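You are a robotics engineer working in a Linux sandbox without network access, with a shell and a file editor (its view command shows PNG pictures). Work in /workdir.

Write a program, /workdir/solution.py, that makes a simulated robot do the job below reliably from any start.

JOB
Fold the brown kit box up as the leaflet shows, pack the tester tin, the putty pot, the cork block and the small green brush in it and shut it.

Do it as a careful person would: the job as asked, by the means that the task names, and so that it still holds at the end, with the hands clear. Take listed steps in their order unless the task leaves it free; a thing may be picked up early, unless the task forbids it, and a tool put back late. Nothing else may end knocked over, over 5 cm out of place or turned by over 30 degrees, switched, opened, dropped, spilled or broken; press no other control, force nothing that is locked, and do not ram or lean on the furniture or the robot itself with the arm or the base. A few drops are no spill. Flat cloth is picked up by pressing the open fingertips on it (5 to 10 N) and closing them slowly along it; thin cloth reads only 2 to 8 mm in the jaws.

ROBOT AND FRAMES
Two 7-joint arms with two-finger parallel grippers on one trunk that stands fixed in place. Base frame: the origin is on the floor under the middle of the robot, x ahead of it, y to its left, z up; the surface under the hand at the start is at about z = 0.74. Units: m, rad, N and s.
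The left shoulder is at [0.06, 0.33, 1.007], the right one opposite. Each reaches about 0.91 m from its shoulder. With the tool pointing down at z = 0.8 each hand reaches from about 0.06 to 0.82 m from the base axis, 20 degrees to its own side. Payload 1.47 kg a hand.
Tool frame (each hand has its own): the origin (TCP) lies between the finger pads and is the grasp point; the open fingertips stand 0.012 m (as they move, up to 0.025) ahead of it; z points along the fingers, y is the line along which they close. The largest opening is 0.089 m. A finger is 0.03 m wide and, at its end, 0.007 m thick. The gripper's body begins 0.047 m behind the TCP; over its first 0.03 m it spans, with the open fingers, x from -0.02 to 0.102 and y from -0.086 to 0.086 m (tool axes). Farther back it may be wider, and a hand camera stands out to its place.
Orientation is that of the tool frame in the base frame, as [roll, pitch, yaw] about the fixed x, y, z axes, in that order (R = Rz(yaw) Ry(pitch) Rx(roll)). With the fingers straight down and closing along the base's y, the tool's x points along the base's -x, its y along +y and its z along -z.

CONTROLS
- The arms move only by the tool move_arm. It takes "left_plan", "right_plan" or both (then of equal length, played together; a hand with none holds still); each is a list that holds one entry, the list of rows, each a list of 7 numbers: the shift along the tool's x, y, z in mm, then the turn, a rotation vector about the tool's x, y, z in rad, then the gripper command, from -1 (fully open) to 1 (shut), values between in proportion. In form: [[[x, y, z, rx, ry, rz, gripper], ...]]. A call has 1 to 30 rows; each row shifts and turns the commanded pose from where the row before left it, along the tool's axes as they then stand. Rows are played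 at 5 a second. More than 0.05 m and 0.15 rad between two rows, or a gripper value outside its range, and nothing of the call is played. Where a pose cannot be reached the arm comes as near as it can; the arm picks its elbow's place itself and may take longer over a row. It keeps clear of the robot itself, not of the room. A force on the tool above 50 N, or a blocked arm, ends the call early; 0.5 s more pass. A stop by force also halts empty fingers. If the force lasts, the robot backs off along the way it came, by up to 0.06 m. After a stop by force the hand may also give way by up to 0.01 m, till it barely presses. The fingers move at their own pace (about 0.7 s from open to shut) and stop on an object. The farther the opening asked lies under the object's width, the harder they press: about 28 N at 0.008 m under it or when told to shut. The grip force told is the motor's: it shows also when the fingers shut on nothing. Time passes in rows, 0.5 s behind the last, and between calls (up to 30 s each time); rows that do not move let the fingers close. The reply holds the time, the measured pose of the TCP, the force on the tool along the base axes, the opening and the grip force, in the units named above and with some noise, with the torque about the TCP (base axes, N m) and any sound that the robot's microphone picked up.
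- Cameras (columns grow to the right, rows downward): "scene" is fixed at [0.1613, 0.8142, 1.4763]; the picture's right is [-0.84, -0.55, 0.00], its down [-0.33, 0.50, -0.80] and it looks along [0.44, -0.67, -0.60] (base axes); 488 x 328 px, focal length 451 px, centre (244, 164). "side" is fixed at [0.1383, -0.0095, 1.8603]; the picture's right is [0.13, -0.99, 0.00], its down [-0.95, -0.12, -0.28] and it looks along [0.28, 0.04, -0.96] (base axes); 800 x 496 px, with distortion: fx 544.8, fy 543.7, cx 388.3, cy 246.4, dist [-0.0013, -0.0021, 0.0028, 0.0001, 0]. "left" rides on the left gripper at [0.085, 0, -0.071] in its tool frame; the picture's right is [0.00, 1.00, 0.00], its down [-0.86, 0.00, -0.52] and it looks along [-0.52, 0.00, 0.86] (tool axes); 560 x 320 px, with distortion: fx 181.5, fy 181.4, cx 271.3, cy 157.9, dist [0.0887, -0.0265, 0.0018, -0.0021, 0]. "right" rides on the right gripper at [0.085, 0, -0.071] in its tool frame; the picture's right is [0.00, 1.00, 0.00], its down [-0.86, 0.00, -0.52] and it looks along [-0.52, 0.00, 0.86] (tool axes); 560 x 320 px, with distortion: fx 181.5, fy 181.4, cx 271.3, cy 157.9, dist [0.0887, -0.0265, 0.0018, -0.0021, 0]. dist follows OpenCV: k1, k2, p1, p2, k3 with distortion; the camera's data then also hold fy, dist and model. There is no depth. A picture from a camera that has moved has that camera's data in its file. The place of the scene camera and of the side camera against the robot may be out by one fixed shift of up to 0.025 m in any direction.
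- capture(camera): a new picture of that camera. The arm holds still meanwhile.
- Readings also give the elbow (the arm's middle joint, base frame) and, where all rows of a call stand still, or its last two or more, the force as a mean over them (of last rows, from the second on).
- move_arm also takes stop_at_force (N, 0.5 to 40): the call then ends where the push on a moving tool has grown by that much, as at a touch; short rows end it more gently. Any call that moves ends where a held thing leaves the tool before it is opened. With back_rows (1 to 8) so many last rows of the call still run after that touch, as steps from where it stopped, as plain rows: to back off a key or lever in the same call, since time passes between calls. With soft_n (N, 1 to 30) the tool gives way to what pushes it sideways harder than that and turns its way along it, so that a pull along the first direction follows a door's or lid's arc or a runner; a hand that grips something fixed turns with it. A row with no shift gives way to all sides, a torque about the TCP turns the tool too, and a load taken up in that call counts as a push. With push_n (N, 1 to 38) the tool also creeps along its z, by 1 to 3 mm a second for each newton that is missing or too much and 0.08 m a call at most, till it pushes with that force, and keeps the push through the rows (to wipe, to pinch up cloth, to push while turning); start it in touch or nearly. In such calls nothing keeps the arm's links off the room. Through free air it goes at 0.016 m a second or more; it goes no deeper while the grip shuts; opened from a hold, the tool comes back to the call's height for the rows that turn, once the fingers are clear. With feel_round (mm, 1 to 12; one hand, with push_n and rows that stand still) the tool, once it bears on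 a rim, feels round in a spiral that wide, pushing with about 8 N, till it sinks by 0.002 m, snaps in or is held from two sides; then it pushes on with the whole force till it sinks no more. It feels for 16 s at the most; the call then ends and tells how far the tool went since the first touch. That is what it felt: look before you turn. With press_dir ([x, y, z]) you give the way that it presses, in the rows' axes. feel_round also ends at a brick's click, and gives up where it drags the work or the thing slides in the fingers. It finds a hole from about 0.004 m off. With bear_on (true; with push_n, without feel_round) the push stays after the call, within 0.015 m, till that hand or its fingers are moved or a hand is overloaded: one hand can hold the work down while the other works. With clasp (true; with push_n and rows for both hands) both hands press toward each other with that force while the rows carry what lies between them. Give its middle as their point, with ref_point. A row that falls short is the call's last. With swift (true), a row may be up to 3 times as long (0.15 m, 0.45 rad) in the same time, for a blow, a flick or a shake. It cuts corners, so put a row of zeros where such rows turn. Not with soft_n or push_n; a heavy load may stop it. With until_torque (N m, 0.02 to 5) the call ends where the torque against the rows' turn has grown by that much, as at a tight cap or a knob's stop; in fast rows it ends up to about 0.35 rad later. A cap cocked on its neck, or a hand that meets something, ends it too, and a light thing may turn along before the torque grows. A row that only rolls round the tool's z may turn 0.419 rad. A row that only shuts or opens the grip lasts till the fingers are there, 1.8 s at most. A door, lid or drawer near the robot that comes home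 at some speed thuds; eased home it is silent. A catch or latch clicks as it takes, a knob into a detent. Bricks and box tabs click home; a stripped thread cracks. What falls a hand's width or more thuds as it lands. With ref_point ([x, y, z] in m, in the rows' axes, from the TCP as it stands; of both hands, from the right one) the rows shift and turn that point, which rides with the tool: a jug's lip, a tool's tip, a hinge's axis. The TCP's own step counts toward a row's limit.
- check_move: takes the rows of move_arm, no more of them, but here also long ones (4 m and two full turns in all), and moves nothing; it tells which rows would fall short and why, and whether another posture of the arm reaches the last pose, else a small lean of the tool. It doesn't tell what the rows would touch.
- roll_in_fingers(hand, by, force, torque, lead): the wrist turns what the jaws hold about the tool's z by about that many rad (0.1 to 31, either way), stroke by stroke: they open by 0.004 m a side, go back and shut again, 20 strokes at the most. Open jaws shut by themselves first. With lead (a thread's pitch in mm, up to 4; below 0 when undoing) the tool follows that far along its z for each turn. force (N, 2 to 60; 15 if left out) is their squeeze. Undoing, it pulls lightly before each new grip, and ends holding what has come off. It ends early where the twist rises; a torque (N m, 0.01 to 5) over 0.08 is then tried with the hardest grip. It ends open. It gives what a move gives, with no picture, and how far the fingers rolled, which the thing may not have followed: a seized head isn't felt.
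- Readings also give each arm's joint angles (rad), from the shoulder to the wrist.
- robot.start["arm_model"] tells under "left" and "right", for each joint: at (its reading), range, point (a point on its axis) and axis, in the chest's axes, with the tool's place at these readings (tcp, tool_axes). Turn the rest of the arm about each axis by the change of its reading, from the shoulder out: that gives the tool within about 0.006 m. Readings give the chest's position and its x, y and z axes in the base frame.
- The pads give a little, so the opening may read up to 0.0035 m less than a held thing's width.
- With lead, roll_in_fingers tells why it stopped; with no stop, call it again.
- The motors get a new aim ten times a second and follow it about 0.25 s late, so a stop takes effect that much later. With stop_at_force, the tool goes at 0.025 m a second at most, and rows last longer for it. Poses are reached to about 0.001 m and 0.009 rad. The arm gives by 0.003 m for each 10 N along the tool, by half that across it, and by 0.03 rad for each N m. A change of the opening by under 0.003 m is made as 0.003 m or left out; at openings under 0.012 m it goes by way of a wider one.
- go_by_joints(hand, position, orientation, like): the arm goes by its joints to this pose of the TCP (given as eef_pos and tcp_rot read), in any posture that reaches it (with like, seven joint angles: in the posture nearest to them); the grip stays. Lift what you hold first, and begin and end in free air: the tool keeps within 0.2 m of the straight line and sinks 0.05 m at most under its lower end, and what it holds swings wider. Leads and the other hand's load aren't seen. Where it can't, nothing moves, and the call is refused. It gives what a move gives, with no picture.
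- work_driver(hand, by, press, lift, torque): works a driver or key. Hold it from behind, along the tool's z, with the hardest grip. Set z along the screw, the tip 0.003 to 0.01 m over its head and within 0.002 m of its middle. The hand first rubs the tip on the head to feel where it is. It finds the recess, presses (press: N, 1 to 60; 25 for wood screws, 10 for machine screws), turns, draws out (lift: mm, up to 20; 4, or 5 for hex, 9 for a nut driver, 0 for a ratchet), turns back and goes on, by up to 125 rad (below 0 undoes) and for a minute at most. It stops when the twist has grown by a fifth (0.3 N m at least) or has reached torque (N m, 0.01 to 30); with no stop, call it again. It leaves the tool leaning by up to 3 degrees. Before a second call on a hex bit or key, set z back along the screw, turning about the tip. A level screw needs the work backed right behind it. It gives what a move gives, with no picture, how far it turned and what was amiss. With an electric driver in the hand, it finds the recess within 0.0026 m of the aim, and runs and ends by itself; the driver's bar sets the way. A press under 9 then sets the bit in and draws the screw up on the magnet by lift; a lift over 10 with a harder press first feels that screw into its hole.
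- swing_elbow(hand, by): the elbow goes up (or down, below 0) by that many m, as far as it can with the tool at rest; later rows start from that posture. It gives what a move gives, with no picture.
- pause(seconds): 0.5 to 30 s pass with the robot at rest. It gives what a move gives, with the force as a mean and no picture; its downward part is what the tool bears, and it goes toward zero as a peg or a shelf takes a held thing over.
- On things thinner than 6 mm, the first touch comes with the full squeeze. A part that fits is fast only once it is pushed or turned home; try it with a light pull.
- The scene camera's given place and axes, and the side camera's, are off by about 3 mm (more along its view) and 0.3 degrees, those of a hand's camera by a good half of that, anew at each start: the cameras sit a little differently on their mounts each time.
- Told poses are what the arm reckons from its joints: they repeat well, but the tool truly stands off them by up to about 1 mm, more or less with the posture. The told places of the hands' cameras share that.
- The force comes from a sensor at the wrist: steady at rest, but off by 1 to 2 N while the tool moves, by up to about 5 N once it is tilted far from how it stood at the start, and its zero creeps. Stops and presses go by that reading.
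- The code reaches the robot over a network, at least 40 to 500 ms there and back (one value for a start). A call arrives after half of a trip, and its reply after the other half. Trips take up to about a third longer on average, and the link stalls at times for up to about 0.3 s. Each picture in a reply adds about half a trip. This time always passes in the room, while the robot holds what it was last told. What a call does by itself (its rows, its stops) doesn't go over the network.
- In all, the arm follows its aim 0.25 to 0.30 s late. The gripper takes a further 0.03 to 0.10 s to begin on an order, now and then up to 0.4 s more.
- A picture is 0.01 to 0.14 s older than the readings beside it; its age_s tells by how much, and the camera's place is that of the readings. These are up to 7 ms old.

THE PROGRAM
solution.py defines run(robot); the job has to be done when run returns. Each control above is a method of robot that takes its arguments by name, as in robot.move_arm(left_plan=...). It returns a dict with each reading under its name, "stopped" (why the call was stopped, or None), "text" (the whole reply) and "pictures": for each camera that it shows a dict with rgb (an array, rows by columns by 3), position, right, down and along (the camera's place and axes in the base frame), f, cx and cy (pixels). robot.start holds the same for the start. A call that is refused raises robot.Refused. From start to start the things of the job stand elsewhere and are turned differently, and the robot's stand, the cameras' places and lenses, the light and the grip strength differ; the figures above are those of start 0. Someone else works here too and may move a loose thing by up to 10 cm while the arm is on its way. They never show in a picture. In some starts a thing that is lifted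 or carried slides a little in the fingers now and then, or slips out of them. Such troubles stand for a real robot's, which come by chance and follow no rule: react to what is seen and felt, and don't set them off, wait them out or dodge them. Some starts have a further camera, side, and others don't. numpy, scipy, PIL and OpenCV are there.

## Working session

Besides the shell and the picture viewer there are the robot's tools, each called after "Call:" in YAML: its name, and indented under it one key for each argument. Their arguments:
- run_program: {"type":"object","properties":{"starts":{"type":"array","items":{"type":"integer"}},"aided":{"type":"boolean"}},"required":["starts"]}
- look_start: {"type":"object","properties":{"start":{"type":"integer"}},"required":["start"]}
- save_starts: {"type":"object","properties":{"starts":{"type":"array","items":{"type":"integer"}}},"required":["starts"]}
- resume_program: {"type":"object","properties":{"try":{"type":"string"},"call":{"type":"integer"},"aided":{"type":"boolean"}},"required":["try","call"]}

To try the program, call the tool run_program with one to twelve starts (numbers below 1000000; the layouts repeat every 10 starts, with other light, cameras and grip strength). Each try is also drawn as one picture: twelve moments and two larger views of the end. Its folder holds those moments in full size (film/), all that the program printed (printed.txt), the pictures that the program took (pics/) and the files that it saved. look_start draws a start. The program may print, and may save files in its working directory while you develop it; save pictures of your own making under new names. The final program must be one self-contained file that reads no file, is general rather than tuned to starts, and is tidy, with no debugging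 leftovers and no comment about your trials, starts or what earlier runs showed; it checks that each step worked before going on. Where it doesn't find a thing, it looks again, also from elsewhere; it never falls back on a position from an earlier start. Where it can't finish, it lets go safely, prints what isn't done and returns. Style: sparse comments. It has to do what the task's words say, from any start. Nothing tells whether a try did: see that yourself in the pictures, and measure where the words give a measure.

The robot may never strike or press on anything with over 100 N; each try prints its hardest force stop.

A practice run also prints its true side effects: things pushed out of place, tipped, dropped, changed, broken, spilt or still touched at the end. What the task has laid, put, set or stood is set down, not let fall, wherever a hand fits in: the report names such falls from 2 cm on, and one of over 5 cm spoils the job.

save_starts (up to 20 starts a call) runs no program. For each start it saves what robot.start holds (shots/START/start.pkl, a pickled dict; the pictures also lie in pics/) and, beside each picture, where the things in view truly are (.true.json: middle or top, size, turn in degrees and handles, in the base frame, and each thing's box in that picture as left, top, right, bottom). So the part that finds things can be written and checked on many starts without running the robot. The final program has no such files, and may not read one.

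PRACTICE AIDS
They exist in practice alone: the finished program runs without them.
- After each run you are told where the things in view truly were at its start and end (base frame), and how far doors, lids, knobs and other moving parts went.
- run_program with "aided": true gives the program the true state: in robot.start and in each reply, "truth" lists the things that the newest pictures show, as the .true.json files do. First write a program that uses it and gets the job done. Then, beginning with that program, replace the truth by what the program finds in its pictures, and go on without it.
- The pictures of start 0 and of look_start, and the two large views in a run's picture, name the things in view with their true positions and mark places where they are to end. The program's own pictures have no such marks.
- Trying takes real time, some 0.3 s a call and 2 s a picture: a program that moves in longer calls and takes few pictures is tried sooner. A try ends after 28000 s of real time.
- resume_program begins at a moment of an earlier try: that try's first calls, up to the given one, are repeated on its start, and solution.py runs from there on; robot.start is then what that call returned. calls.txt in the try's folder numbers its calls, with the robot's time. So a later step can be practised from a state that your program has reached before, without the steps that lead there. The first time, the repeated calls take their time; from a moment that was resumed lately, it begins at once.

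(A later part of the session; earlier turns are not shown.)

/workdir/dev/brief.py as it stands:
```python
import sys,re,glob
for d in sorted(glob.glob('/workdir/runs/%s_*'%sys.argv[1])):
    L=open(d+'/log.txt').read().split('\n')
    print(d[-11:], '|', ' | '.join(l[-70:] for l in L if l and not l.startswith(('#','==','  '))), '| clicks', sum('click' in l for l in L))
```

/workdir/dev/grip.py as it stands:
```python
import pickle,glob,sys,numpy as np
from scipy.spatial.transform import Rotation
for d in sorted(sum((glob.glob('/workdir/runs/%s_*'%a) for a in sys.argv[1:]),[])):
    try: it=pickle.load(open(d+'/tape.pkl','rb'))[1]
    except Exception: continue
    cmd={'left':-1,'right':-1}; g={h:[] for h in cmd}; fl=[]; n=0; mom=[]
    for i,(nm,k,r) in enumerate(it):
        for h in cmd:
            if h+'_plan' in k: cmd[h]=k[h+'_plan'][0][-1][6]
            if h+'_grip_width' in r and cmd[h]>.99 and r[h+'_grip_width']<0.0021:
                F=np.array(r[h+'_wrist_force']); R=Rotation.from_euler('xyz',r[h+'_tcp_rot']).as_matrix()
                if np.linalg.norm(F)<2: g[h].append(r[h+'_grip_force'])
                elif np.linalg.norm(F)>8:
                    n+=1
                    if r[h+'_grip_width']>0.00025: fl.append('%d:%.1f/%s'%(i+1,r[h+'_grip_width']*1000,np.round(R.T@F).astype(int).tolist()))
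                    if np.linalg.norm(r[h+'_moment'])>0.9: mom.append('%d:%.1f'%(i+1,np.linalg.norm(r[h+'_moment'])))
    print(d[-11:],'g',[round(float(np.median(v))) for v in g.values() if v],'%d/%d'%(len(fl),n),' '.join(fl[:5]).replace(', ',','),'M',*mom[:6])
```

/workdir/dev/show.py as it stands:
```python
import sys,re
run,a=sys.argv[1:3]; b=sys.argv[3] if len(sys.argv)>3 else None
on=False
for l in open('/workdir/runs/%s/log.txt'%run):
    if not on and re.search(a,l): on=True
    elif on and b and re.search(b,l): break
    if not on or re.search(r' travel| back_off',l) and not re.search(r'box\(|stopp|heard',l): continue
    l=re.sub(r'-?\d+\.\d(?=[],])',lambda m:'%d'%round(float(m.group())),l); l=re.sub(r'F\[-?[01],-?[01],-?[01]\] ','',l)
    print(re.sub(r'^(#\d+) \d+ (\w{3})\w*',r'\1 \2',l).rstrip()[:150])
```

Call:
run_program:
  starts: [60,62,64,65,66,67,79,73]

```text
start 60: the program ran to its end; ended at 589 s after 217 calls; force stops 0; side effects: kit box flap is still touched; picture: runs/058_start60/film.png
truly, at the start (base frame, m): brown kit box middle [0.499, -0.045, 0.741], turned -94.0 degrees; tester tin middle [0.402, 0.176, 0.751], turned 90.0 degrees; brown kit box inside top [0.5, -0.045, 0.743], turned -94.0 degrees; putty pot middle [0.344, -0.274, 0.751], turned 96.0 degrees; cork block middle [0.491, 0.198, 0.75], turned 76.0 degrees; small green brush middle [0.495, -0.371, 0.748], turned -67.0 degrees; brown kit box left front ear middle [0.406, 0.093, 0.741], turned to -0.0 degrees (shut 90.0, open 0.0); brown kit box left side middle [0.508, 0.086, 0.741], turned to 0.0 degrees (shut 90.0, open 0.0); brown kit box left back ear middle [0.609, 0.078, 0.741], turned to 0.0 degrees (shut 90.0, open 0.0); brown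 kit box front wall middle [0.398, -0.038, 0.741], turned to -0.0 degrees (shut 90.0, open 0.0); brown kit box wall top middle [0.37, -0.036, 0.741], turned to -0.0 degrees (shut 90.0, open 0.0); brown kit box inner wall middle [0.343, -0.034, 0.741], turned to -0.0 degrees (shut 90.0, open 0.0); brown kit box right side middle [0.489, -0.176, 0.741], turned to 0.0 degrees (shut 90.0, open 0.0); brown kit box right front ear middle [0.387, -0.168, 0.741], turned to -0.0 degrees (shut 90.0, open 0.0); brown kit box right back ear middle [0.59, -0.183, 0.741], turned to 0.0 degrees (shut 90.0, open 0.0); brown kit box back wall middle [0.6, -0.053, 0.741], turned to -0.0 degrees (shut 90.0, open 0.0)
truly, at the end (base frame, m): brown kit box middle [0.301, 0.186, 0.758], turned 109.0 degrees; tester tin middle [0.402, 0.176, 0.751], turned 90.0 degrees; brown kit box inside top [0.3, 0.186, 0.759], turned 109.0 degrees; putty pot middle [0.344, -0.274, 0.751], turned 96.0 degrees; cork block middle [0.581, 0.197, 0.75], turned 76.0 degrees; small green brush middle [0.495, -0.371, 0.748], turned -67.0 degrees; brown kit box wall top middle [0.398, 0.22, 0.81], turned to 41.2 degrees (shut 90.0, open 0.0); brown kit box inner wall middle [0.375, 0.212, 0.818], turned to 68.7 degrees (shut 90.0, open 0.0); brown kit box left front ear middle [0.394, 0.136, 0.791], turned to 88.2 degrees (shut 90.0, open 0.0); brown kit box front wall middle [0.386, 0.216, 0.786], turned to 51.8 degrees (shut 90.0, open 0.0); brown kit box right front ear middle [0.343, 0.284, 0.79], turned to 88.2 degrees (shut 90.0, open 0.0); brown kit box left side middle [0.335, 0.084, 0.783], turned to 88.1 degrees (shut 90.0, open 0.0); brown kit box right side middle [0.264, 0.287, 0.782], turned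 to 88.0 degrees (shut 90.0, open 0.0); brown kit box left back ear middle [0.258, 0.086, 0.777], turned to 92.0 degrees (shut 90.0, open 0.0); brown kit box right back ear middle [0.198, 0.235, 0.775], turned to 77.4 degrees (shut 90.0, open 0.0); brown kit box back wall middle [0.206, 0.153, 0.749], turned to 1.9 degrees (shut 90.0, open 0.0)
truly, parts that move: brown kit box left front ear turns from 90 (shut) to 0 (open) degrees: -0 at the start, -56.8 to 167.1 on the way, 88.2 at the end; brown kit box left side turns from 90 (shut) to 0 (open) degrees: 0 at the start, 0 to 154.1 on the way, 88.1 at the end; brown kit box left back ear turns from 90 (shut) to 0 (open) degrees: 0 at the start, -56.8 to 168.5 on the way, 92 at the end; brown kit box front wall turns from 90 (shut) to 0 (open) degrees: -0 at the start, -0 to 90.7 on the way, 51.8 at the end; brown kit box wall top turns from 90 (shut) to 0 (open) degrees: -0 at the start, -0 to 74.9 on the way, 41.2 at the end; brown kit box inner wall turns from 90 (shut) to 0 (open) degrees: -0 at the start, -0 to 116.2 on the way, 68.7 at the end; brown kit box right side turns from 90 (shut) to 0 (open) degrees: 0 at the start, 0 to 153.6 on the way, 88 at the end; brown kit box right front ear turns from 90 (shut) to 0 (open) degrees: -0 at the start, -55.2 to 168.1 on the way, 88.2 at the end

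start 62: the program ran to its end; ended at 601 s after 258 calls; force stops 0; side effects: none; picture: runs/058_start62/film.png
truly, at the start (base frame, m): brown kit box middle [0.434, -0.053, 0.741], turned -78.0 degrees; tester tin middle [0.372, 0.245, 0.751], turned 96.0 degrees; brown kit box inside top [0.436, -0.053, 0.743], turned -78.0 degrees; putty pot middle [0.37, -0.313, 0.751], turned -86.0 degrees; cork block middle [0.511, 0.228, 0.75], turned -98.0 degrees; small green brush middle [0.509, -0.308, 0.748], turned -48.0 degrees; brown kit box left side middle [0.406, 0.075, 0.741], turned to 0.0 degrees (shut 90.0, open 0.0); brown kit box left back ear middle [0.504, 0.096, 0.741], turned to 0.0 degrees (shut 90.0, open 0.0); brown kit box right side middle [0.462, -0.181, 0.741], turned to 0.0 degrees (shut 90.0, open 0.0); brown kit box right front ear middle [0.362, -0.203, 0.741], turned to -0.0 degrees (shut 90.0, open 0.0); brown kit box left front ear middle [0.306, 0.053, 0.741], turned to -0.0 degrees (shut 90.0, open 0.0); brown kit box left lid wing middle [0.604, 0.107, 0.741], turned to 0.0 degrees (shut 90.0, open 0.0); brown kit box right back ear middle [0.56, -0.16, 0.741], turned to 0.0 degrees (shut 90.0, open 0.0); brown kit box front wall middle [0.335, -0.075, 0.741], turned to -0.0 degrees (shut 90.0, open 0.0); brown kit box wall top middle [0.308, -0.081, 0.741], turned to -0.0 degrees (shut 90.0, open 0.0); brown kit box inner wall middle [0.281, -0.087, 0.741], turned to -0.0 degrees (shut 90.0, open 0.0)
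truly, at the end (base frame, m): brown kit box middle [0.466, -0.045, 0.741], turned -92.0 degrees; tester tin middle [0.461, 0.019, 0.754], turned 64.0 degrees; brown kit box inside top [0.468, -0.045, 0.743], turned -92.0 degrees; putty pot middle [0.458, -0.114, 0.754], turned -62.0 degrees; cork block middle [0.446, -0.049, 0.753], turned -2.0 degrees; small green brush middle [0.511, -0.047, 0.751], turned -92.0 degrees; brown kit box wall top middle [0.393, -0.043, 0.79], turned to 91.5 degrees (shut 90.0, open 0.0); brown kit box lid flap middle [0.401, -0.043, 0.769], turned to 86.4 degrees (shut 90.0, open 0.0); brown kit box front wall middle [0.389, -0.043, 0.766], turned to 89.4 degrees (shut 90.0, open 0.0); brown kit box lid middle [0.473, -0.045, 0.79], turned to 93.2 degrees (shut 90.0, open 0.0); brown kit box inner wall middle [0.396, -0.043, 0.766], turned to 87.7 degrees (shut 90.0, open 0.0); brown kit box left front ear middle [0.395, 0.034, 0.765], turned to 89.6 degrees (shut 90.0, open 0.0); brown kit box right front ear middle [0.39, -0.12, 0.766], turned to 89.6 degrees (shut 90.0, open 0.0); brown kit box right lid wing middle [0.467, -0.146, 0.771], turned to 93.5 degrees (shut 90.0, open 0.0); brown kit box left lid wing middle [0.473, 0.055, 0.771], turned to 94.9 degrees (shut 90.0, open 0.0); brown kit box right side middle [0.463, -0.152, 0.766], turned to 90.1 degrees (shut 90.0, open 0.0)
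truly, parts that move: brown kit box left side turns from 90 (shut) to 0 (open) degrees: 0 at the start, 0 to 154.5 on the way, 91.4 at the end; brown kit box left back ear turns from 90 (shut) to 0 (open) degrees: 0 at the start, -58.3 to 167.8 on the way, 89.8 at the end; brown kit box right side turns from 90 (shut) to 0 (open) degrees: 0 at the start, 0 to 154.6 on the way, 90.1 at the end; brown kit box right front ear turns from 90 (shut) to 0 (open) degrees: -0 at the start, -58.6 to 165.1 on the way, 89.6 at the end; brown kit box left front ear turns from 90 (shut) to 0 (open) degrees: -0 at the start, -58.3 to 168.6 on the way, 89.6 at the end; brown kit box left lid wing turns from 90 (shut) to 0 (open) degrees: 0 at the start, 0 to 160.8 on the way, 94.9 at the end; brown kit box right back ear turns from 90 (shut) to 0 (open) degrees: 0 at the start, -58.5 to 162.9 on the way, 89.4 at the end; brown kit box front wall turns from 90 (shut) to 0 (open) degrees: -0 at the start, -0 to 90.7 on the way, 89.4 at the end

start 64: the program ran to its end; ended at 692 s after 280 calls; force stops 0; side effects: none; picture: runs/058_start64/film.png
truly, at the start (base frame, m): brown kit box middle [0.537, 0.038, 0.741], turned -114.0 degrees; tester tin middle [0.508, 0.287, 0.751], turned -110.0 degrees; brown kit box inside top [0.538, 0.037, 0.743], turned -114.0 degrees; putty pot middle [0.456, -0.247, 0.751], turned 28.0 degrees; cork block middle [0.623, 0.287, 0.75], turned -66.0 degrees; small green brush middle [0.584, -0.275, 0.748], turned 74.0 degrees; brown kit box left front ear middle [0.497, 0.199, 0.741], turned to -0.0 degrees (shut 90.0, open 0.0); brown kit box right front ear middle [0.39, -0.04, 0.741], turned to -0.0 degrees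 (shut 90.0, open 0.0); brown kit box inner wall middle [0.394, 0.102, 0.741], turned to -0.0 degrees (shut 90.0, open 0.0); brown kit box right side middle [0.483, -0.082, 0.741], turned to 0.0 degrees (shut 90.0, open 0.0); brown kit box wall top middle [0.419, 0.091, 0.741], turned to -0.0 degrees (shut 90.0, open 0.0); brown kit box front wall middle [0.444, 0.079, 0.741], turned to -0.0 degrees (shut 90.0, open 0.0); brown kit box left side middle [0.59, 0.158, 0.741], turned to 0.0 degrees (shut 90.0, open 0.0); brown kit box right back ear middle [0.575, -0.123, 0.741], turned to 0.0 degrees (shut 90.0, open 0.0); brown kit box back wall middle [0.629, -0.003, 0.741], turned to -0.0 degrees (shut 90.0, open 0.0); brown kit box right lid wing middle [0.67, -0.154, 0.741], turned to 0.0 degrees (shut 90.0, open 0.0)
truly, at the end (base frame, m): brown kit box middle [0.468, -0.043, 0.741], turned -92.0 degrees; tester tin middle [0.461, 0.024, 0.754], turned -138.0 degrees; brown kit box inside top [0.469, -0.043, 0.743], turned -92.0 degrees; putty pot middle [0.457, -0.11, 0.754], turned 59.0 degrees; cork block middle [0.447, -0.045, 0.753], turned -2.0 degrees; small green brush middle [0.512, -0.045, 0.751], turned 88.0 degrees; brown kit box wall top middle [0.394, -0.04, 0.791], turned to 90.5 degrees (shut 90.0, open 0.0); brown kit box lid flap middle [0.402, -0.04, 0.768], turned to 86.2 degrees (shut 90.0, open 0.0); brown kit box front wall middle [0.391, -0.04, 0.766], turned to 89.4 degrees (shut 90.0, open 0.0); brown kit box inner wall middle [0.398, -0.04, 0.766], turned to 88.7 degrees (shut 90.0, open 0.0); brown kit box lid middle [0.475, -0.043, 0.789], turned to 93.4 degrees (shut 90.0, open 0.0); brown kit box left front ear middle [0.397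, 0.037, 0.766], turned to 89.6 degrees (shut 90.0, open 0.0); brown kit box right front ear middle [0.391, -0.117, 0.765], turned to 89.6 degrees (shut 90.0, open 0.0); brown kit box right lid wing middle [0.468, -0.143, 0.771], turned to 94.7 degrees (shut 90.0, open 0.0); brown kit box left lid wing middle [0.476, 0.057, 0.771], turned to 95.6 degrees (shut 90.0, open 0.0); brown kit box right side middle [0.464, -0.149, 0.766], turned to 91.5 degrees (shut 90.0, open 0.0)
truly, parts that move: brown kit box left front ear turns from 90 (shut) to 0 (open) degrees: -0 at the start, -57.3 to 166.1 on the way, 89.6 at the end; brown kit box right front ear turns from 90 (shut) to 0 (open) degrees: -0 at the start, -53.7 to 167.6 on the way, 89.6 at the end; brown kit box inner wall turns from 90 (shut) to 0 (open) degrees: -0 at the start, -0 to 108.9 on the way, 88.7 at the end; brown kit box right side turns from 90 (shut) to 0 (open) degrees: 0 at the start, 0 to 153.2 on the way, 91.5 at the end; brown kit box wall top turns from 90 (shut) to 0 (open) degrees: -0 at the start, -0 to 98.5 on the way, 90.5 at the end; brown kit box front wall turns from 90 (shut) to 0 (open) degrees: -0 at the start, -0 to 90.7 on the way, 89.4 at the end; brown kit box left side turns from 90 (shut) to 0 (open) degrees: 0 at the start, 0 to 154.3 on the way, 90.5 at the end; brown kit box right back ear turns from 90 (shut) to 0 (open) degrees: 0 at the start, -53.6 to 167.7 on the way, 89.5 at the end

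start 65: the program ran to its end; ended at 653 s after 258 calls; force stops 0; side effects: none; picture: runs/058_start65/film.png
truly, at the start (base frame, m): brown kit box middle [0.484, -0.002, 0.741], turned -68.0 degrees; tester tin middle [0.465, 0.282, 0.751], turned -77.0 degrees; brown kit box inside top [0.485, -0.002, 0.743], turned -68.0 degrees; putty pot middle [0.401, -0.246, 0.751], turned 61.0 degrees; cork block middle [0.551, 0.32, 0.75], turned -103.0 degrees; small green brush middle [0.565, -0.309, 0.748], turned 25.0 degrees; brown kit box right side middle [0.533, -0.124, 0.741], turned to 0.0 degrees (shut 90.0, open 0.0); brown kit box right front ear middle [0.438, -0.163, 0.741], turned to -0.0 degrees (shut 90.0, open 0.0); brown kit box right back ear middle [0.626, -0.086, 0.741], turned to 0.0 degrees (shut 90.0, open 0.0); brown kit box left side middle [0.434, 0.119, 0.741], turned to 0.0 degrees (shut 90.0, open 0.0); brown kit box left back ear middle [0.527, 0.157, 0.741], turned to 0.0 degrees (shut 90.0, open 0.0); brown kit box left front ear middle [0.339, 0.08, 0.741], turned to -0.0 degrees (shut 90.0, open 0.0); brown kit box right lid wing middle [0.715, -0.038, 0.741], turned to 0.0 degrees (shut 90.0, open 0.0); brown kit box left lid wing middle [0.623, 0.185, 0.741], turned to 0.0 degrees (shut 90.0, open 0.0); brown kit box front wall middle [0.39, -0.041, 0.741], turned to -0.0 degrees (shut 90.0, open 0.0); brown kit box wall top middle [0.364, -0.051, 0.741], turned to -0.0 degrees (shut 90.0, open 0.0)
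truly, at the end (base frame, m): brown kit box middle [0.471, -0.041, 0.741], turned -92.0 degrees; tester tin middle [0.468, 0.023, 0.754], turned -119.0 degrees; brown kit box inside top [0.473, -0.042, 0.743], turned -92.0 degrees; putty pot middle [0.461, -0.108, 0.754], turned 89.0 degrees; cork block middle [0.454, -0.044, 0.753], turned -3.0 degrees; small green brush middle [0.518, -0.044, 0.751], turned 87.0 degrees; brown kit box wall top middle [0.397, -0.038, 0.791], turned to 88.9 degrees (shut 90.0, open 0.0); brown kit box lid flap middle [0.406, -0.039, 0.768], turned to 86.2 degrees (shut 90.0, open 0.0); brown kit box front wall middle [0.394, -0.038, 0.766], turned to 89.4 degrees (shut 90.0, open 0.0); brown kit box inner wall middle [0.401, -0.039, 0.767], turned to 90.3 degrees (shut 90.0, open 0.0); brown kit box lid middle [0.478, -0.042, 0.789], turned to 93.5 degrees (shut 90.0, open 0.0); brown kit box left front ear middle [0.401, 0.038, 0.765], turned to 89.6 degrees (shut 90.0, open 0.0); brown kit box right lid wing middle [0.471, -0.142, 0.771], turned to 95.2 degrees (shut 90.0, open 0.0); brown kit box right front ear middle [0.394, -0.115, 0.766], turned to 89.6 degrees (shut 90.0, open 0.0); brown kit box left lid wing middle [0.479, 0.058, 0.771], turned to 96.8 degrees (shut 90.0, open 0.0); brown kit box right side middle [0.466, -0.148, 0.766], turned to 90.3 degrees (shut 90.0, open 0.0)
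truly, parts that move: brown kit box right side turns from 90 (shut) to 0 (open) degrees: 0 at the start, 0 to 154.4 on the way, 90.3 at the end; brown kit box right front ear turns from 90 (shut) to 0 (open) degrees: -0 at the start, -57.8 to 165.1 on the way, 89.6 at the end; brown kit box right back ear turns from 90 (shut) to 0 (open) degrees: 0 at the start, -57.7 to 168.7 on the way, 89.5 at the end; brown kit box left side turns from 90 (shut) to 0 (open) degrees: 0 at the start, 0 to 152.6 on the way, 91.2 at the end; brown kit box left back ear turns from 90 (shut) to 0 (open) degrees: 0 at the start, -51.7 to 168.9 on the way, 89.5 at the end; brown kit box left front ear turns from 90 (shut) to 0 (open) degrees: -0 at the start, -51.7 to 166.6 on the way, 89.6 at the end; brown kit box right lid wing turns from 90 (shut) to 0 (open) degrees: 0 at the start, 0 to 161 on the way, 95.2 at the end; brown kit box left lid wing turns from 90 (shut) to 0 (open) degrees: 0 at the start, 0 to 163.9 on the way, 96.8 at the end

start 66: the program ran to its end; ended at 512 s after 240 calls; force stops 0; side effects: none; picture: runs/058_start66/film.png
truly, at the start (base frame, m): brown kit box middle [0.548, -0.068, 0.741], turned -71.0 degrees; tester tin middle [0.41, 0.163, 0.751], turned 149.0 degrees; brown kit box inside top [0.55, -0.067, 0.743], turned -71.0 degrees; putty pot middle [0.396, -0.317, 0.751], turned -7.0 degrees; cork block middle [0.567, 0.217, 0.75], turned -112.0 degrees; small green brush middle [0.555, -0.36, 0.748], turned -157.0 degrees; brown kit box left side middle [0.506, 0.056, 0.741], turned to 0.0 degrees (shut 90.0, open 0.0); brown kit box left front ear middle [0.409, 0.023, 0.741], turned to -0.0 degrees (shut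 90.0, open 0.0); brown kit box left back ear middle [0.601, 0.089, 0.741], turned to 0.0 degrees (shut 90.0, open 0.0); brown kit box right front ear middle [0.494, -0.225, 0.741], turned to -0.0 degrees (shut 90.0, open 0.0); brown kit box inner wall middle [0.4, -0.119, 0.741], turned to -0.0 degrees (shut 90.0, open 0.0); brown kit box wall top middle [0.426, -0.11, 0.741], turned to -0.0 degrees (shut 90.0, open 0.0); brown kit box front wall middle [0.453, -0.101, 0.741], turned to -0.0 degrees (shut 90.0, open 0.0); brown kit box back wall middle [0.644, -0.035, 0.741], turned to -0.0 degrees (shut 90.0, open 0.0); brown kit box right side middle [0.591, -0.192, 0.741], turned to 0.0 degrees (shut 90.0, open 0.0); brown kit box left lid wing middle [0.698, 0.111, 0.741], turned to 0.0 degrees (shut 90.0, open 0.0)
truly, at the end (base frame, m): brown kit box middle [0.467, -0.04, 0.741], turned -92.0 degrees; tester tin middle [0.464, 0.025, 0.754], turned 112.0 degrees; brown kit box inside top [0.468, -0.041, 0.743], turned -92.0 degrees; putty pot middle [0.458, -0.109, 0.754], turned 18.0 degrees; cork block middle [0.45, -0.042, 0.753], turned -2.0 degrees; small green brush middle [0.514, -0.041, 0.751], turned -92.0 degrees; brown kit box wall top middle [0.393, -0.037, 0.791], turned to 88.9 degrees (shut 90.0, open 0.0); brown kit box lid flap middle [0.402, -0.038, 0.768], turned to 86.4 degrees (shut 90.0, open 0.0); brown kit box front wall middle [0.39, -0.037, 0.766], turned to 89.4 degrees (shut 90.0, open 0.0); brown kit box inner wall middle [0.397, -0.038, 0.767], turned to 90.3 degrees (shut 90.0, open 0.0); brown kit box lid middle [0.474, -0.041, 0.79], turned to 93.3 degrees (shut 90.0, open 0.0); brown kit box left front ear middle [0.397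, 0.039, 0.765], turned to 89.6 degrees (shut 90.0, open 0.0); brown kit box right lid wing middle [0.467, -0.141, 0.771], turned to 93.4 degrees (shut 90.0, open 0.0); brown kit box right front ear middle [0.39, -0.114, 0.765], turned to 89.6 degrees (shut 90.0, open 0.0); brown kit box left lid wing middle [0.475, 0.06, 0.771], turned to 94.8 degrees (shut 90.0, open 0.0); brown kit box right side middle [0.462, -0.146, 0.766], turned to 91.5 degrees (shut 90.0, open 0.0)
truly, parts that move: brown kit box left side turns from 90 (shut) to 0 (open) degrees: 0 at the start, 0 to 153.3 on the way, 91.4 at the end; brown kit box left front ear turns from 90 (shut) to 0 (open) degrees: -0 at the start, -54.1 to 166.2 on the way, 89.6 at the end; brown kit box left back ear turns from 90 (shut) to 0 (open) degrees: 0 at the start, -54.1 to 168.5 on the way, 91.6 at the end; brown kit box right front ear turns from 90 (shut) to 0 (open) degrees: -0 at the start, -57.2 to 168.1 on the way, 89.6 at the end; brown kit box inner wall turns from 90 (shut) to 0 (open) degrees: -0 at the start, -0 to 109 on the way, 90.3 at the end; brown kit box wall top turns from 90 (shut) to 0 (open) degrees: -0 at the start, -0 to 97.4 on the way, 88.9 at the end; brown kit box front wall turns from 90 (shut) to 0 (open) degrees: -0 at the start, -0 to 90.7 on the way, 89.4 at the end; brown kit box back wall turns from 90 (shut) to 0 (open) degrees: -0 at the start, -0.3 to 90.6 on the way, 87.5 at the end

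start 67: the program ran to its end; ended at 557 s after 266 calls; force stops 0; side effects: none; picture: runs/058_start67/film.png
truly, at the start (base frame, m): brown kit box middle [0.544, -0.008, 0.741], turned -105.0 degrees; tester tin middle [0.483, 0.263, 0.751], turned -143.0 degrees; brown kit box inside top [0.546, -0.009, 0.743], turned -105.0 degrees; putty pot middle [0.445, -0.198, 0.751], turned 122.0 degrees; cork block middle [0.601, 0.247, 0.75], turned 68.0 degrees; small green brush middle [0.568, -0.262, 0.748], turned 72.0 degrees; brown kit box left front ear middle [0.479, 0.145, 0.741], turned to -0.0 degrees (shut 90.0, open 0.0); brown kit box wall top middle [0.419, 0.025, 0.741], turned to -0.0 degrees (shut 90.0, open 0.0); brown kit box inner wall middle [0.393, 0.032, 0.741], turned to -0.0 degrees (shut 90.0, open 0.0); brown kit box front wall middle [0.446, 0.018, 0.741], turned to -0.0 degrees (shut 90.0, open 0.0); brown kit box right front ear middle [0.412, -0.109, 0.741], turned to -0.0 degrees (shut 90.0, open 0.0); brown kit box left side middle [0.578, 0.118, 0.741], turned to 0.0 degrees (shut 90.0, open 0.0); brown kit box right side middle [0.51, -0.135, 0.741], turned to 0.0 degrees (shut 90.0, open 0.0); brown kit box right back ear middle [0.608, -0.161, 0.741], turned to 0.0 degrees (shut 90.0, open 0.0); brown kit box left back ear middle [0.675, 0.092, 0.741], turned to 0.0 degrees (shut 90.0, open 0.0); brown kit box back wall middle [0.642, -0.034, 0.741], turned to -0.0 degrees (shut 90.0, open 0.0)
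truly, at the end (base frame, m): brown kit box middle [0.467, -0.043, 0.741], turned -93.0 degrees; tester tin middle [0.465, 0.025, 0.754], turned 177.0 degrees; brown kit box inside top [0.468, -0.043, 0.743], turned -93.0 degrees; putty pot middle [0.456, -0.108, 0.754], turned 139.0 degrees; cork block middle [0.449, -0.041, 0.753], turned 176.0 degrees; small green brush middle [0.513, -0.047, 0.751], turned 86.0 degrees; brown kit box wall top middle [0.393, -0.039, 0.791], turned to 90.1 degrees (shut 90.0, open 0.0); brown kit box lid flap middle [0.401, -0.039, 0.771], turned to 87.1 degrees (shut 90.0, open 0.0); brown kit box lid middle [0.474, -0.044, 0.791], turned to 92.5 degrees (shut 90.0, open 0.0); brown kit box front wall middle [0.39, -0.039, 0.766], turned to 89.4 degrees (shut 90.0, open 0.0); brown kit box inner wall middle [0.397, -0.039, 0.766], turned to 89.1 degrees (shut 90.0, open 0.0); brown kit box left front ear middle [0.398, 0.038, 0.766], turned to 89.6 degrees (shut 90.0, open 0.0); brown kit box right lid wing middle [0.465, -0.144, 0.772], turned to 94.0 degrees (shut 90.0, open 0.0); brown kit box left lid wing middle [0.477, 0.057, 0.772], turned to 94.8 degrees (shut 90.0, open 0.0); brown kit box right front ear middle [0.389, -0.115, 0.765], turned to 89.6 degrees (shut 90.0, open 0.0); brown kit box right side middle [0.46, -0.149, 0.766], turned to 91.1 degrees (shut 90.0, open 0.0)
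truly, parts that move: brown kit box left front ear turns from 90 (shut) to 0 (open) degrees: -0 at the start, -57.5 to 167.7 on the way, 89.6 at the end; brown kit box wall top turns from 90 (shut) to 0 (open) degrees: -0 at the start, -0 to 98.5 on the way, 90.1 at the end; brown kit box inner wall turns from 90 (shut) to 0 (open) degrees: -0 at the start, -0 to 108.7 on the way, 89.1 at the end; brown kit box front wall turns from 90 (shut) to 0 (open) degrees: -0 at the start, -0 to 90.7 on the way, 89.4 at the end; brown kit box right front ear turns from 90 (shut) to 0 (open) degrees: -0 at the start, -51.7 to 164.8 on the way, 89.6 at the end; brown kit box left side turns from 90 (shut) to 0 (open) degrees: 0 at the start, 0 to 154.3 on the way, 90.5 at the end; brown kit box right side turns from 90 (shut) to 0 (open) degrees: 0 at the start, 0 to 152.6 on the way, 91.1 at the end; brown kit box right back ear turns from 90 (shut) to 0 (open) degrees: 0 at the start, -51.6 to 170.1 on the way, 89.5 at the end

start 79: the program ran to its end; ended at 429 s after 174 calls; force stops 0; side effects: none; picture: runs/058_start79/film.png
truly, at the start (base frame, m): brown kit box middle [0.457, 0.085, 0.741], turned -105.0 degrees; tester tin middle [0.377, 0.361, 0.751], turned -52.0 degrees; brown kit box inside top [0.458, 0.085, 0.743], turned -105.0 degrees; putty pot middle [0.377, -0.151, 0.751], turned -13.0 degrees; cork block middle [0.489, 0.372, 0.75], turned 56.0 degrees; small green brush middle [0.513, -0.281, 0.748], turned 57.0 degrees; brown kit box left front ear middle [0.391, 0.238, 0.741], turned to -0.0 degrees (shut 90.0, open 0.0); brown kit box left side middle [0.49, 0.212, 0.741], turned to 0.0 degrees (shut 90.0, open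 0.0); brown kit box right side middle [0.423, -0.041, 0.741], turned to 0.0 degrees (shut 90.0, open 0.0); brown kit box right back ear middle [0.521, -0.067, 0.741], turned to 0.0 degrees (shut 90.0, open 0.0); brown kit box right front ear middle [0.324, -0.015, 0.741], turned to -0.0 degrees (shut 90.0, open 0.0); brown kit box left back ear middle [0.587, 0.187, 0.741], turned to 0.0 degrees (shut 90.0, open 0.0); brown kit box right lid wing middle [0.62, -0.082, 0.741], turned to 0.0 degrees (shut 90.0, open 0.0); brown kit box front wall middle [0.359, 0.111, 0.741], turned to -0.0 degrees (shut 90.0, open 0.0); brown kit box wall top middle [0.332, 0.118, 0.741], turned to -0.0 degrees (shut 90.0, open 0.0); brown kit box inner wall middle [0.305, 0.125, 0.741], turned to -0.0 degrees (shut 90.0, open 0.0)
truly, at the end (base frame, m): brown kit box middle [0.426, 0.018, 0.742], turned 102.0 degrees; tester tin middle [0.377, 0.361, 0.751], turned -52.0 degrees; brown kit box inside top [0.424, 0.018, 0.743], turned 102.0 degrees; putty pot middle [0.377, -0.151, 0.751], turned -13.0 degrees; cork block middle [0.489, 0.372, 0.75], turned 56.0 degrees; small green brush middle [0.513, -0.281, 0.748], turned 57.0 degrees; brown kit box inner wall middle [0.521, 0.038, 0.803], turned to 74.3 degrees (shut 90.0, open 0.0); brown kit box right front ear middle [0.483, 0.109, 0.766], turned to 87.9 degrees (shut 90.0, open 0.0); brown kit box right side middle [0.404, 0.122, 0.766], turned to 89.5 degrees (shut 90.0, open 0.0); brown kit box wall top middle [0.534, 0.04, 0.782], turned to 4.0 degrees (shut 90.0, open 0.0); brown kit box left back ear middle [0.37, -0.074, 0.765], turned to 90.5 degrees (shut 90.0, open 0.0); brown kit box right back ear middle [0.339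, 0.081, 0.766], turned to 91.0 degrees (shut 90.0, open 0.0); brown kit box front wall middle [0.517, 0.037, 0.76], turned to 49.7 degrees (shut 90.0, open 0.0); brown kit box back wall middle [0.327, -0.003, 0.742], turned to 0.0 degrees (shut 90.0, open 0.0); brown kit box lid middle [0.233, -0.022, 0.742], turned to 0.0 degrees (shut 90.0, open 0.0); brown kit box left front ear middle [0.514, -0.042, 0.765], turned to 88.9 degrees (shut 90.0, open 0.0)
truly, parts that move: brown kit box left front ear turns from 90 (shut) to 0 (open) degrees: -0 at the start, -54.6 to 163.6 on the way, 88.9 at the end; brown kit box left side turns from 90 (shut) to 0 (open) degrees: 0 at the start, 0 to 153.4 on the way, 91.1 at the end; brown kit box right side turns from 90 (shut) to 0 (open) degrees: 0 at the start, 0 to 153.3 on the way, 89.5 at the end; brown kit box right back ear turns from 90 (shut) to 0 (open) degrees: 0 at the start, -54 to 166.6 on the way, 91 at the end; brown kit box right front ear turns from 90 (shut) to 0 (open) degrees: -0 at the start, -54.1 to 166.5 on the way, 87.9 at the end; brown kit box left back ear turns from 90 (shut) to 0 (open) degrees: 0 at the start, -54.5 to 163.7 on the way, 90.5 at the end; brown kit box right lid wing turns from 90 (shut) to 0 (open) degrees: 0 at the start, 0 to 1.2 on the way, 1.2 at the end; brown kit box front wall turns from 90 (shut) to 0 (open) degrees: -0 at the start, -0 to 90.7 on the way, 49.7 at the end

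start 73: the program ran to its end; ended at 607 s after 271 calls; force stops 0; side effects: none; picture: runs/058_start73/film.png
truly, at the start (base frame, m): brown kit box middle [0.458, 0.037, 0.741], turned -77.0 degrees; tester tin middle [0.407, 0.314, 0.751], turned 87.0 degrees; brown kit box inside top [0.46, 0.037, 0.743], turned -77.0 degrees; putty pot middle [0.403, -0.27, 0.751], turned -74.0 degrees; cork block middle [0.527, 0.262, 0.75], turned -27.0 degrees; small green brush middle [0.545, -0.224, 0.748], turned -113.0 degrees; brown kit box left side middle [0.43, 0.165, 0.741], turned to 0.0 degrees (shut 90.0, open 0.0); brown kit box left back ear middle [0.528, 0.187, 0.741], turned to 0.0 degrees (shut 90.0, open 0.0); brown kit box left front ear middle [0.33, 0.142, 0.741], turned to -0.0 degrees (shut 90.0, open 0.0); brown kit box back wall middle [0.557, 0.059, 0.741], turned to -0.0 degrees (shut 90.0, open 0.0); brown kit box front wall middle [0.36, 0.015, 0.741], turned to -0.0 degrees (shut 90.0, open 0.0); brown kit box wall top middle [0.332, 0.009, 0.741], turned to -0.0 degrees (shut 90.0, open 0.0); brown kit box left lid wing middle [0.627, 0.199, 0.741], turned to 0.0 degrees (shut 90.0, open 0.0); brown kit box inner wall middle [0.306, 0.003, 0.741], turned to -0.0 degrees (shut 90.0, open 0.0); brown kit box right front ear middle [0.387, -0.113, 0.741], turned to -0.0 degrees (shut 90.0, open 0.0); brown kit box lid middle [0.651, 0.08, 0.741], turned to 0.0 degrees (shut 90.0, open 0.0)
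truly, at the end (base frame, m): brown kit box middle [0.47, -0.04, 0.741], turned -93.0 degrees; tester tin middle [0.467, 0.027, 0.754], turned 55.0 degrees; brown kit box inside top [0.471, -0.04, 0.743], turned -93.0 degrees; putty pot middle [0.457, -0.105, 0.754], turned -44.0 degrees; cork block middle [0.451, -0.039, 0.753], turned -4.0 degrees; small green brush middle [0.516, -0.041, 0.751], turned -94.0 degrees; brown kit box wall top middle [0.396, -0.035, 0.791], turned to 88.7 degrees (shut 90.0, open 0.0); brown kit box lid flap middle [0.404, -0.036, 0.769], turned to 86.5 degrees (shut 90.0, open 0.0); brown kit box front wall middle [0.393, -0.035, 0.766], turned to 89.4 degrees (shut 90.0, open 0.0); brown kit box inner wall middle [0.4, -0.036, 0.767], turned to 90.4 degrees (shut 90.0, open 0.0); brown kit box lid middle [0.477, -0.04, 0.79], turned to 93.2 degrees (shut 90.0, open 0.0); brown kit box left front ear middle [0.401, 0.041, 0.765], turned to 89.6 degrees (shut 90.0, open 0.0); brown kit box right front ear middle [0.392, -0.112, 0.765], turned to 89.6 degrees (shut 90.0, open 0.0); brown kit box right lid wing middle [0.468, -0.14, 0.771], turned to 94.5 degrees (shut 90.0, open 0.0); brown kit box left lid wing middle [0.48, 0.06, 0.771], turned to 94.9 degrees (shut 90.0, open 0.0); brown kit box right side middle [0.463, -0.146, 0.766], turned to 91.4 degrees (shut 90.0, open 0.0)
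truly, parts that move: brown kit box left side turns from 90 (shut) to 0 (open) degrees: 0 at the start, 0 to 154.1 on the way, 91.4 at the end; brown kit box left back ear turns from 90 (shut) to 0 (open) degrees: 0 at the start, -56.8 to 166.4 on the way, 89.5 at the end; brown kit box left front ear turns from 90 (shut) to 0 (open) degrees: -0 at the start, -56.8 to 167.3 on the way, 89.6 at the end; brown kit box back wall turns from 90 (shut) to 0 (open) degrees: -0 at the start, -0.1 to 90.3 on the way, 87.5 at the end; brown kit box front wall turns from 90 (shut) to 0 (open) degrees: -0 at the start, -0 to 90.6 on the way, 89.4 at the end; brown kit box wall top turns from 90 (shut) to 0 (open) degrees: -0 at the start, -0.2 to 97.5 on the way, 88.7 at the end; brown kit box left lid wing turns from 90 (shut) to 0 (open) degrees: 0 at the start, 0 to 160.9 on the way, 94.9 at the end; brown kit box inner wall turns from 90 (shut) to 0 (open) degrees: -0 at the start, -0 to 109.1 on the way, 90.4 at the end
```

```bash
cd /workdir; python3 dev/brief.py 058; python3 dev/grip.py 058
```

```text
058_start60 | survey | survey | e held thing left the tool; the commanded pose is now the measured one | survey | rolling the front wall into its slots: not found: box | survey | rolling the front wall into its slots: not found: box | survey | rolling the front wall into its slots: not found: box | survey | rolling the front wall into its slots: not found: box | survey | rolling the front wall into its slots: not found: box | ot done: folding the tray, folding the lid, packing, shutting the box. | clicks 0
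058_start62 | survey | The box is folded, packed and shut. | clicks 1
058_start64 | survey | packing the tester tin: the grip missed | survey | The box is folded, packed and shut. | clicks 1
058_start65 | survey | The box is folded, packed and shut. | clicks 1
058_start66 | survey | The box is folded, packed and shut. | clicks 1
058_start67 | survey | The box is folded, packed and shut. | clicks 1
058_start73 | survey | rolling the front wall into its slots: the rim slipped | packing the cork block: it slipped out | The box is folded, packed and shut. | clicks 1
058_start79 | survey | survey | rolling the front wall into its slots: not found: box | survey | ing the front wall into its slots: the two walls did not come together | ing the front wall into its slots: the two walls did not come together | ing the front wall into its slots: the two walls did not come together | ing the front wall into its slots: the two walls did not come together | ot done: folding the tray, folding the lid, packing, shutting the box. | clicks 0
058_start60 g [16, 16] 0/51  M
058_start62 g [23, 23] 0/86  M
058_start64 g [23, 23] 0/85  M
058_start65 g [23, 23] 0/85  M
058_start66 g [23, 23] 0/84  M
058_start67 g [22, 23] 0/85  M
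058_start73 g [23, 20] 0/89  M
058_start79 g [23, 23] 0/49  M
```

```bash
cd /workdir && python3 dev/show.py 058_start60 '== rolling' | head -50 | cut -c1-140; echo;  python3 dev/show.py 058_start79 '== rolling' | head -40 | cut -c1-140; echo; python3 dev/show.py 058_start73 '== rolling' '== sliding' | cut -c1-140 | head -24
```

```text
== rolling the front wall into its slots
  look [498.6 -46.8  -4] sup 0.34  fw 0 wt 0 iw 0
#69 mee L[33,19,3] F[5,5,34] R[-194,-19,0] F[-2,-1,14]
#70 mee R[-185,-19,0] F[-6,0,3]
  settle out -0.9 up -0.1
#71 lif R[-158,-20,45] F[-9,-1,8]
#72 lif R[-195,-18,5]
#73 rai R[-50,-36,76] F[-4,0,3]
#74 rol R[-31,-37,43] F[-1,0,6]
#75 rol R[-37,-36,24] F[3,0,6]
#76 loc L[-61,90,100] w72
#77 loc L[-61,66,10] w50
#78 loc L[-66,66,10] w26
#79 loc L[-72,66,9] w10
#80 loc L[-73,66,9] w9 R[-72,-20,65]
#81 loc L[-73,66,9] w18 R[-72,-20,58]
#82 loc L[-73,66,10] w18 R[-71,-20,53] F[-1,0,3] stopped in row 2 (left hand): the held thing left the tool; the commanded pose is now the
#83 loc R[-71,-20,52] F[0,0,11]
#84 loc R[-70,-20,52] F[3,1,28]
#85 loc L[-74,81,69] F[-1,-1,-2] w28 R[-72,-21,69] F[2,0,2]
  look [502.8 -40.4  -3] sup -0.14  fw 30 wt 20 iw 15
survey
#94 tak L[-137,226,235] w33 R[-109,-150,237] heard: thud stopped (left hand): the held thing left the tool; the commanded pose is now the me
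rolling the front wall into its slots: stopped (left hand): the held thing left the tool; the commanded pose is now the measured one
  look [591.1  51.8 -16] sup -0.10  fw 94 wt 102 iw 78
survey
#107 sur L[-137,228,236] R[-109,-151,236]
#110 sur L[-103,311,195] R[-63,-228,196]
  look [485.6 273.2  20] sup -0.16  fw 6 wt 0 iw 0
#113 sur L[-172,160,196] R[-153,-90,196]
  look [463.5 261.1  19] sup -0.13  fw 8 wt 0 iw 0
#116 sur L[-28,246,256] R[1,-153,256]
  look [477.  262.1  16] sup -0.14  fw 2 wt 0 iw 0
rolling the front wall into its slots: not found: box
  look [500.   68.9   5] sup -0.09  fw 90 wt 94 iw 90
survey
#130 sur L[-137,228,236] R[-109,-151,235]
#133 sur L[-102,309,195] R[-63,-228,195]
  look [483.9 269.6  18] sup -0.16  fw 6 wt 0 iw 0
#136 sur L[-172,158,197] R[-153,-89,196]
  look [476.9 258.8  21] sup -0.01  fw 50 wt 48 iw 38
#139 sur L[-27,245,256] R[1,-153,255]
  look [475.8 257.   14. ] sup -0.14  fw 12 wt 2 iw 0
rolling the front wall into its slots: not found: box
  look [498.4  58.1   1] sup -0.08  fw 90 wt 94 iw 90
survey
#153 sur L[-136,227,236] R[-109,-151,235]
#156 sur L[-102,311,196] R[-63,-229,195]
  look [481.1 270.7  18] sup -0.15  fw 6 wt 0 iw 0
#159 sur L[-172,160,196] R[-154,-89,196]

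== rolling the front wall into its slots
  look [456.8  85.4 -13] sup 0.41  fw 2 wt 2 iw 0
#69 mee L[33,18,3] F[5,1,35] R[-197,-7,0] F[-1,-1,12]
#70 mee R[-189,-8,0] F[-7,0,3]
  settle out -1.2 up -0.1
#71 lif R[-161,-8,45] F[-8,0,8]
#72 lif R[-200,-6,5]
#73 rai R[-55,-23,75] F[-3,0,2]
#74 rol R[-30,-24,42] F[-1,0,5]
#75 rol R[-36,-23,22] F[1,0,4]
#76 loc L[-61,90,101] w72
#77 loc L[-61,65,10] w50
#78 loc L[-67,65,11] w25
#79 loc L[-71,65,10] w9
#80 loc L[-72,65,10] w9 R[-73,-20,66]
#81 loc L[-72,65,10] w17 R[-72,-20,57]
#82 loc R[-72,-20,53] F[0,-1,11]
#83 loc R[-72,-20,53] F[0,-2,29]
#84 loc L[-73,81,70] w27 R[-72,-20,70]
  look [407.1  75.9  -8] sup -0.03  fw 50 wt 40 iw 30
survey
#92 sur L[-100,84,236] F[2,0,1] w14 R[-12,-286,235]
#95 sur L[-80,171,195] w8 R[45,-354,195]
  look [640.9 288.4 -13] sup 0.06  fw 78 wt 92 iw 60
#98 sur L[-123,11,195] w8 R[-66,-232,196]
  look [637.  288.4 -12] sup 0.07  fw 80 wt 86 iw 60
#101 sur L[6,120,255] w8 R[96,-270,255]
  look [639.9 288.  -14] sup -0.01  fw 80 wt 90 iw 60
rolling the front wall into its slots: not found: box
  look [419.6  16.9  11] sup 0.08  fw 23 wt 6 iw 10
survey
#115 sur L[-100,84,236] R[-12,-286,236]
#118 sur L[-80,172,195] R[45,-354,195]
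  look [420.6  17.5  14] sup 0.15  fw 8 wt 3 iw 7
  thing putty pot [ -81.2 -154. ] -40 clarity 1.08
  thing small green brush [  20.3 -313. ] 43 clarity 1.06
  thing tester tin [ 41.7 343] -40 clarity 1.01
  thing cork block [154. 329.] 40 clarity 1.02
  look [421.   20.6  14] sup 0.14  fw 92 wt 94 iw 90
#127 loc L[-61,89,100] w72

== rolling the front wall into its slots
  look [460.6  37.4  13] sup 0.39  fw 2 wt 0 iw 0
#69 mee L[-194,10,0] F[-1,0,13] R[33,-20,3] F[3,-5,38]
#70 mee L[-187,11,0] F[-9,1,6]
  settle out -0.1 up -0.2
#71 lif L[-156,12,42]
rolling the front wall into its slots: the rim slipped
  look [460.7  37.8  13. ] sup 0.39  fw 2 wt 0 iw 0
#79 mee L[-195,11,0] F[-1,3,14] R[32,-18,3] F[2,-4,38]
#80 mee L[-187,11,0] F[-8,0,5]
  settle out -0.3 up 0.0
#81 lif L[-160,11,45] F[-9,0,8]
#82 lif L[-196,10,5]
#83 rai L[-51,29,76] F[-3,0,2]
#84 rol L[-30,28,43] F[-2,0,6]
#85 rol L[-35,29,22] F[1,-1,4]
#86 loc R[-60,-89,100] w72
#87 loc R[-61,-65,10] w50
#88 loc R[-67,-65,10] w26
#89 loc R[-71,-65,10] F[0,0,3] w20
#93 loc L[-71,21,65] R[-73,-64,8] w9
#94 loc L[-71,20,57] R[-73,-64,9] w16
#95 loc L[-71,21,52] F[1,2,10] heard: click, click
#96 loc L[-71,21,51] F[1,1,27]
```

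```bash
cd /workdir && for r in runs/05[378]_*/; do echo -n "${r:5:11} "; grep -h "look.* [lr]s \|look.* [lr]be " $r/log.txt | sed 's/.*sup [0-9.-]* *//' | grep -v " [0-9]$\|-[0-9][0-9]$" | tr '\n' ' '; grep -h "roll_front" $r/log.txt | head -2 | sed 's/.*roll_front //' | tr -d '\n'; grep -h "lock_front" $r/log.txt | grep -v " w[0-9]* [LR]" | grep "5[0-9]\.[0-9]\] F" | head -2 | sed 's/.*lock_front //; s/heard: /!/' | cut -c1-45 | tr -d '\n'; echo; done | sed -E 's/(-?[0-9]+)\.[0-9](,-?[0-9]+)\.[0-9],/\1\2,/g' | cut -c1-230
```

```text
053_start56 ls 88 rs 84 rbe 94 rfe 96 lbe 96 lfe 98 L[-31,24,42.2] F[-0,-0,4.2] L[-35,24,22.2] F[1,0,3.0] L[-72,20,57.3] F[-0,0,-0.3] R[-72.2,-L[-71,20,52.6] F[1,1,9.6] !click, cli
053_start57 rs 88 ls 88 lbe 94 lfe 96 rbe 92 rfe 102 R[-31,-35,42.5] F[-0,0,3.8] R[-37,-35,23.6] F[1,-0,4.7] R[-72,-19,53.2] F[-1,-0,9.7] !click, R[-72,-19,52.1] F[0,0,27.3] 
053_start58 ls 90 rs 90 rbe 92 rfe 100 lbe 96 lfe 96 L[-32,36,41.8] F[-1,-0,4.5] L[-37,36,22.8] F[2,0,4.2] L[-71,20,57.7] F[0,-0,-0.1] R[-72.7,-L[-72,21,52.3] F[-0,0,9.1] !click, cl
053_start59 rs 84 ls 88 lbe 94 lfe 94 rbe 96 rfe 96 R[-30,-23,42.9] F[-0,0,4.2] R[-36,-23,23.5] F[1,0,3.4] R[-72,-20,52.1] F[0,-1,7.9] !click, cR[-72,-20,50.9] F[0,-1,26.7] 
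057_start61 rs 90 ls 90 lbe 98 lfe 102 rbe 92 rfe 100 R[-30,-36,42.3] F[-0,-0,4.4] R[-36,-36,23.7] F[2,-0,5.8] R[-72,-21,52.9] F[-1,-0,9.3] !click, R[-71,-21,52.1] F[-0,-0,27.9] 
057_start63 ls 90 rs 90 rbe 92 rfe 98 lbe 96 lfe 100 L[-29,27,43.4] F[-1,-0,4.6] L[-35,28,22.8] F[2,-0,3.3] L[-71,20,57.2] F[-0,0,-0.4] R[-72.4,-L[-71,21,52.6] F[-0,2,10.5] !click, c
057_start68 ls 86 rs 86 rbe 90 rfe 96 lbe 92 lfe 98 L[-32,36,41.4] F[-0,0,4.9] L[-38,36,23.2] F[2,0,5.1] L[-71,20,57.6] F[0,0,0.4] R[-72.4,-64L[-71,20,52.3] F[-0,1,10.3] !click, c
057_start69 rs 90 ls 88 lbe 90 lfe 96 rbe 90 rfe 98 R[-28,-24,42.3] F[-1,-0,4.1] R[-34,-23,22.3] F[0,-1,3.5] R[-71,-21,52.6] F[0,-1,9.3] !click, cR[-70,-21,51.0] F[0,-2,27.6] 
058_start60 rs 90 ls 90 lbe 92 lfe 102 rbe 96 rfe 100 R[-31,-36,42.8] F[-1,-0,5.7] R[-36,-36,23.9] F[2,0,5.6] R[-71,-19,52.5] F[0,-0,11.3] R[-70,-19,51.7] F[2,0,28.2] 
058_start62 ls 86 rs 86 rbe 90 rfe 96 lbe 92 lfe 96 L[-30,29,42.8] F[-1,-0,4.9] L[-36,28,22.2] F[2,-0,4.5] L[-71,20,57.3] F[0,0,-0.2] R[-72.9,-6L[-71,20,52.2] F[0,0,8.9] !click, cli
058_start64 rs 90 ls 86 lbe 90 lfe 98 rbe 92 rfe 98 R[-31,-31,41.1] F[-1,1,3.3] R[-35,-31,23.3] F[3,-0,5.5] R[-72,-19,52.8] F[-0,-0,10.0] !click,R[-72,-20,51.4] F[0,0,27.8] 
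058_start65 ls 90 rs 86 rbe 96 rfe 96 lbe 92 lfe 98 L[-30,29,42.1] F[-0,-0,3.7] L[-36,29,22.2] F[3,-0,3.0] L[-71,19,56.9] F[0,-0,-0.3] R[-73.2,-L[-72,19,52.6] F[0,0,8.7] !click, cli
058_start66 ls 90 rs 88 rbe 92 rfe 98 lbe 94 lfe 96 L[-30,24,42.8] F[-0,0,4.7] L[-37,24,22.1] F[1,0,3.5] L[-72,20,57.5] F[-0,0,0.1] R[-72.2,-6L[-72,21,53.0] F[-0,2,11.0] !click, c
058_start67 rs 90 ls 88 lbe 94 lfe 94 rbe 90 rfe 96 R[-33,-36,41.2] F[-0,-0,4.0] R[-37,-35,24.4] F[3,-1,7.1] R[-71,-19,52.3] F[0,0,9.0] !click, clR[-71,-19,51.3] F[0,-0,27.6] 
058_start73 ls 90 rs 90 rbe 90 rfe 100 lbe 92 lfe 98 L[-29,28,43.2] F[-1,0,5.7] L[-35,28,22.2] F[1,-0,3.6] L[-71,19,57.2] F[0,-0,0.0] R[-73.0,-6L[-71,21,52.5] F[0,1,9.9] !click, cli
058_start79 rs 88 ls 86 lbe 90 lfe 94 rbe 90 rfe 98 R[-30,-23,42.2] F[-0,-0,4.7] R[-35,-22,22.4] F[1,0,3.8] R[-71,-19,53.1] F[-0,-1,10.9] R[-71,-19,52.8] F[0,-1,29.2] 
```

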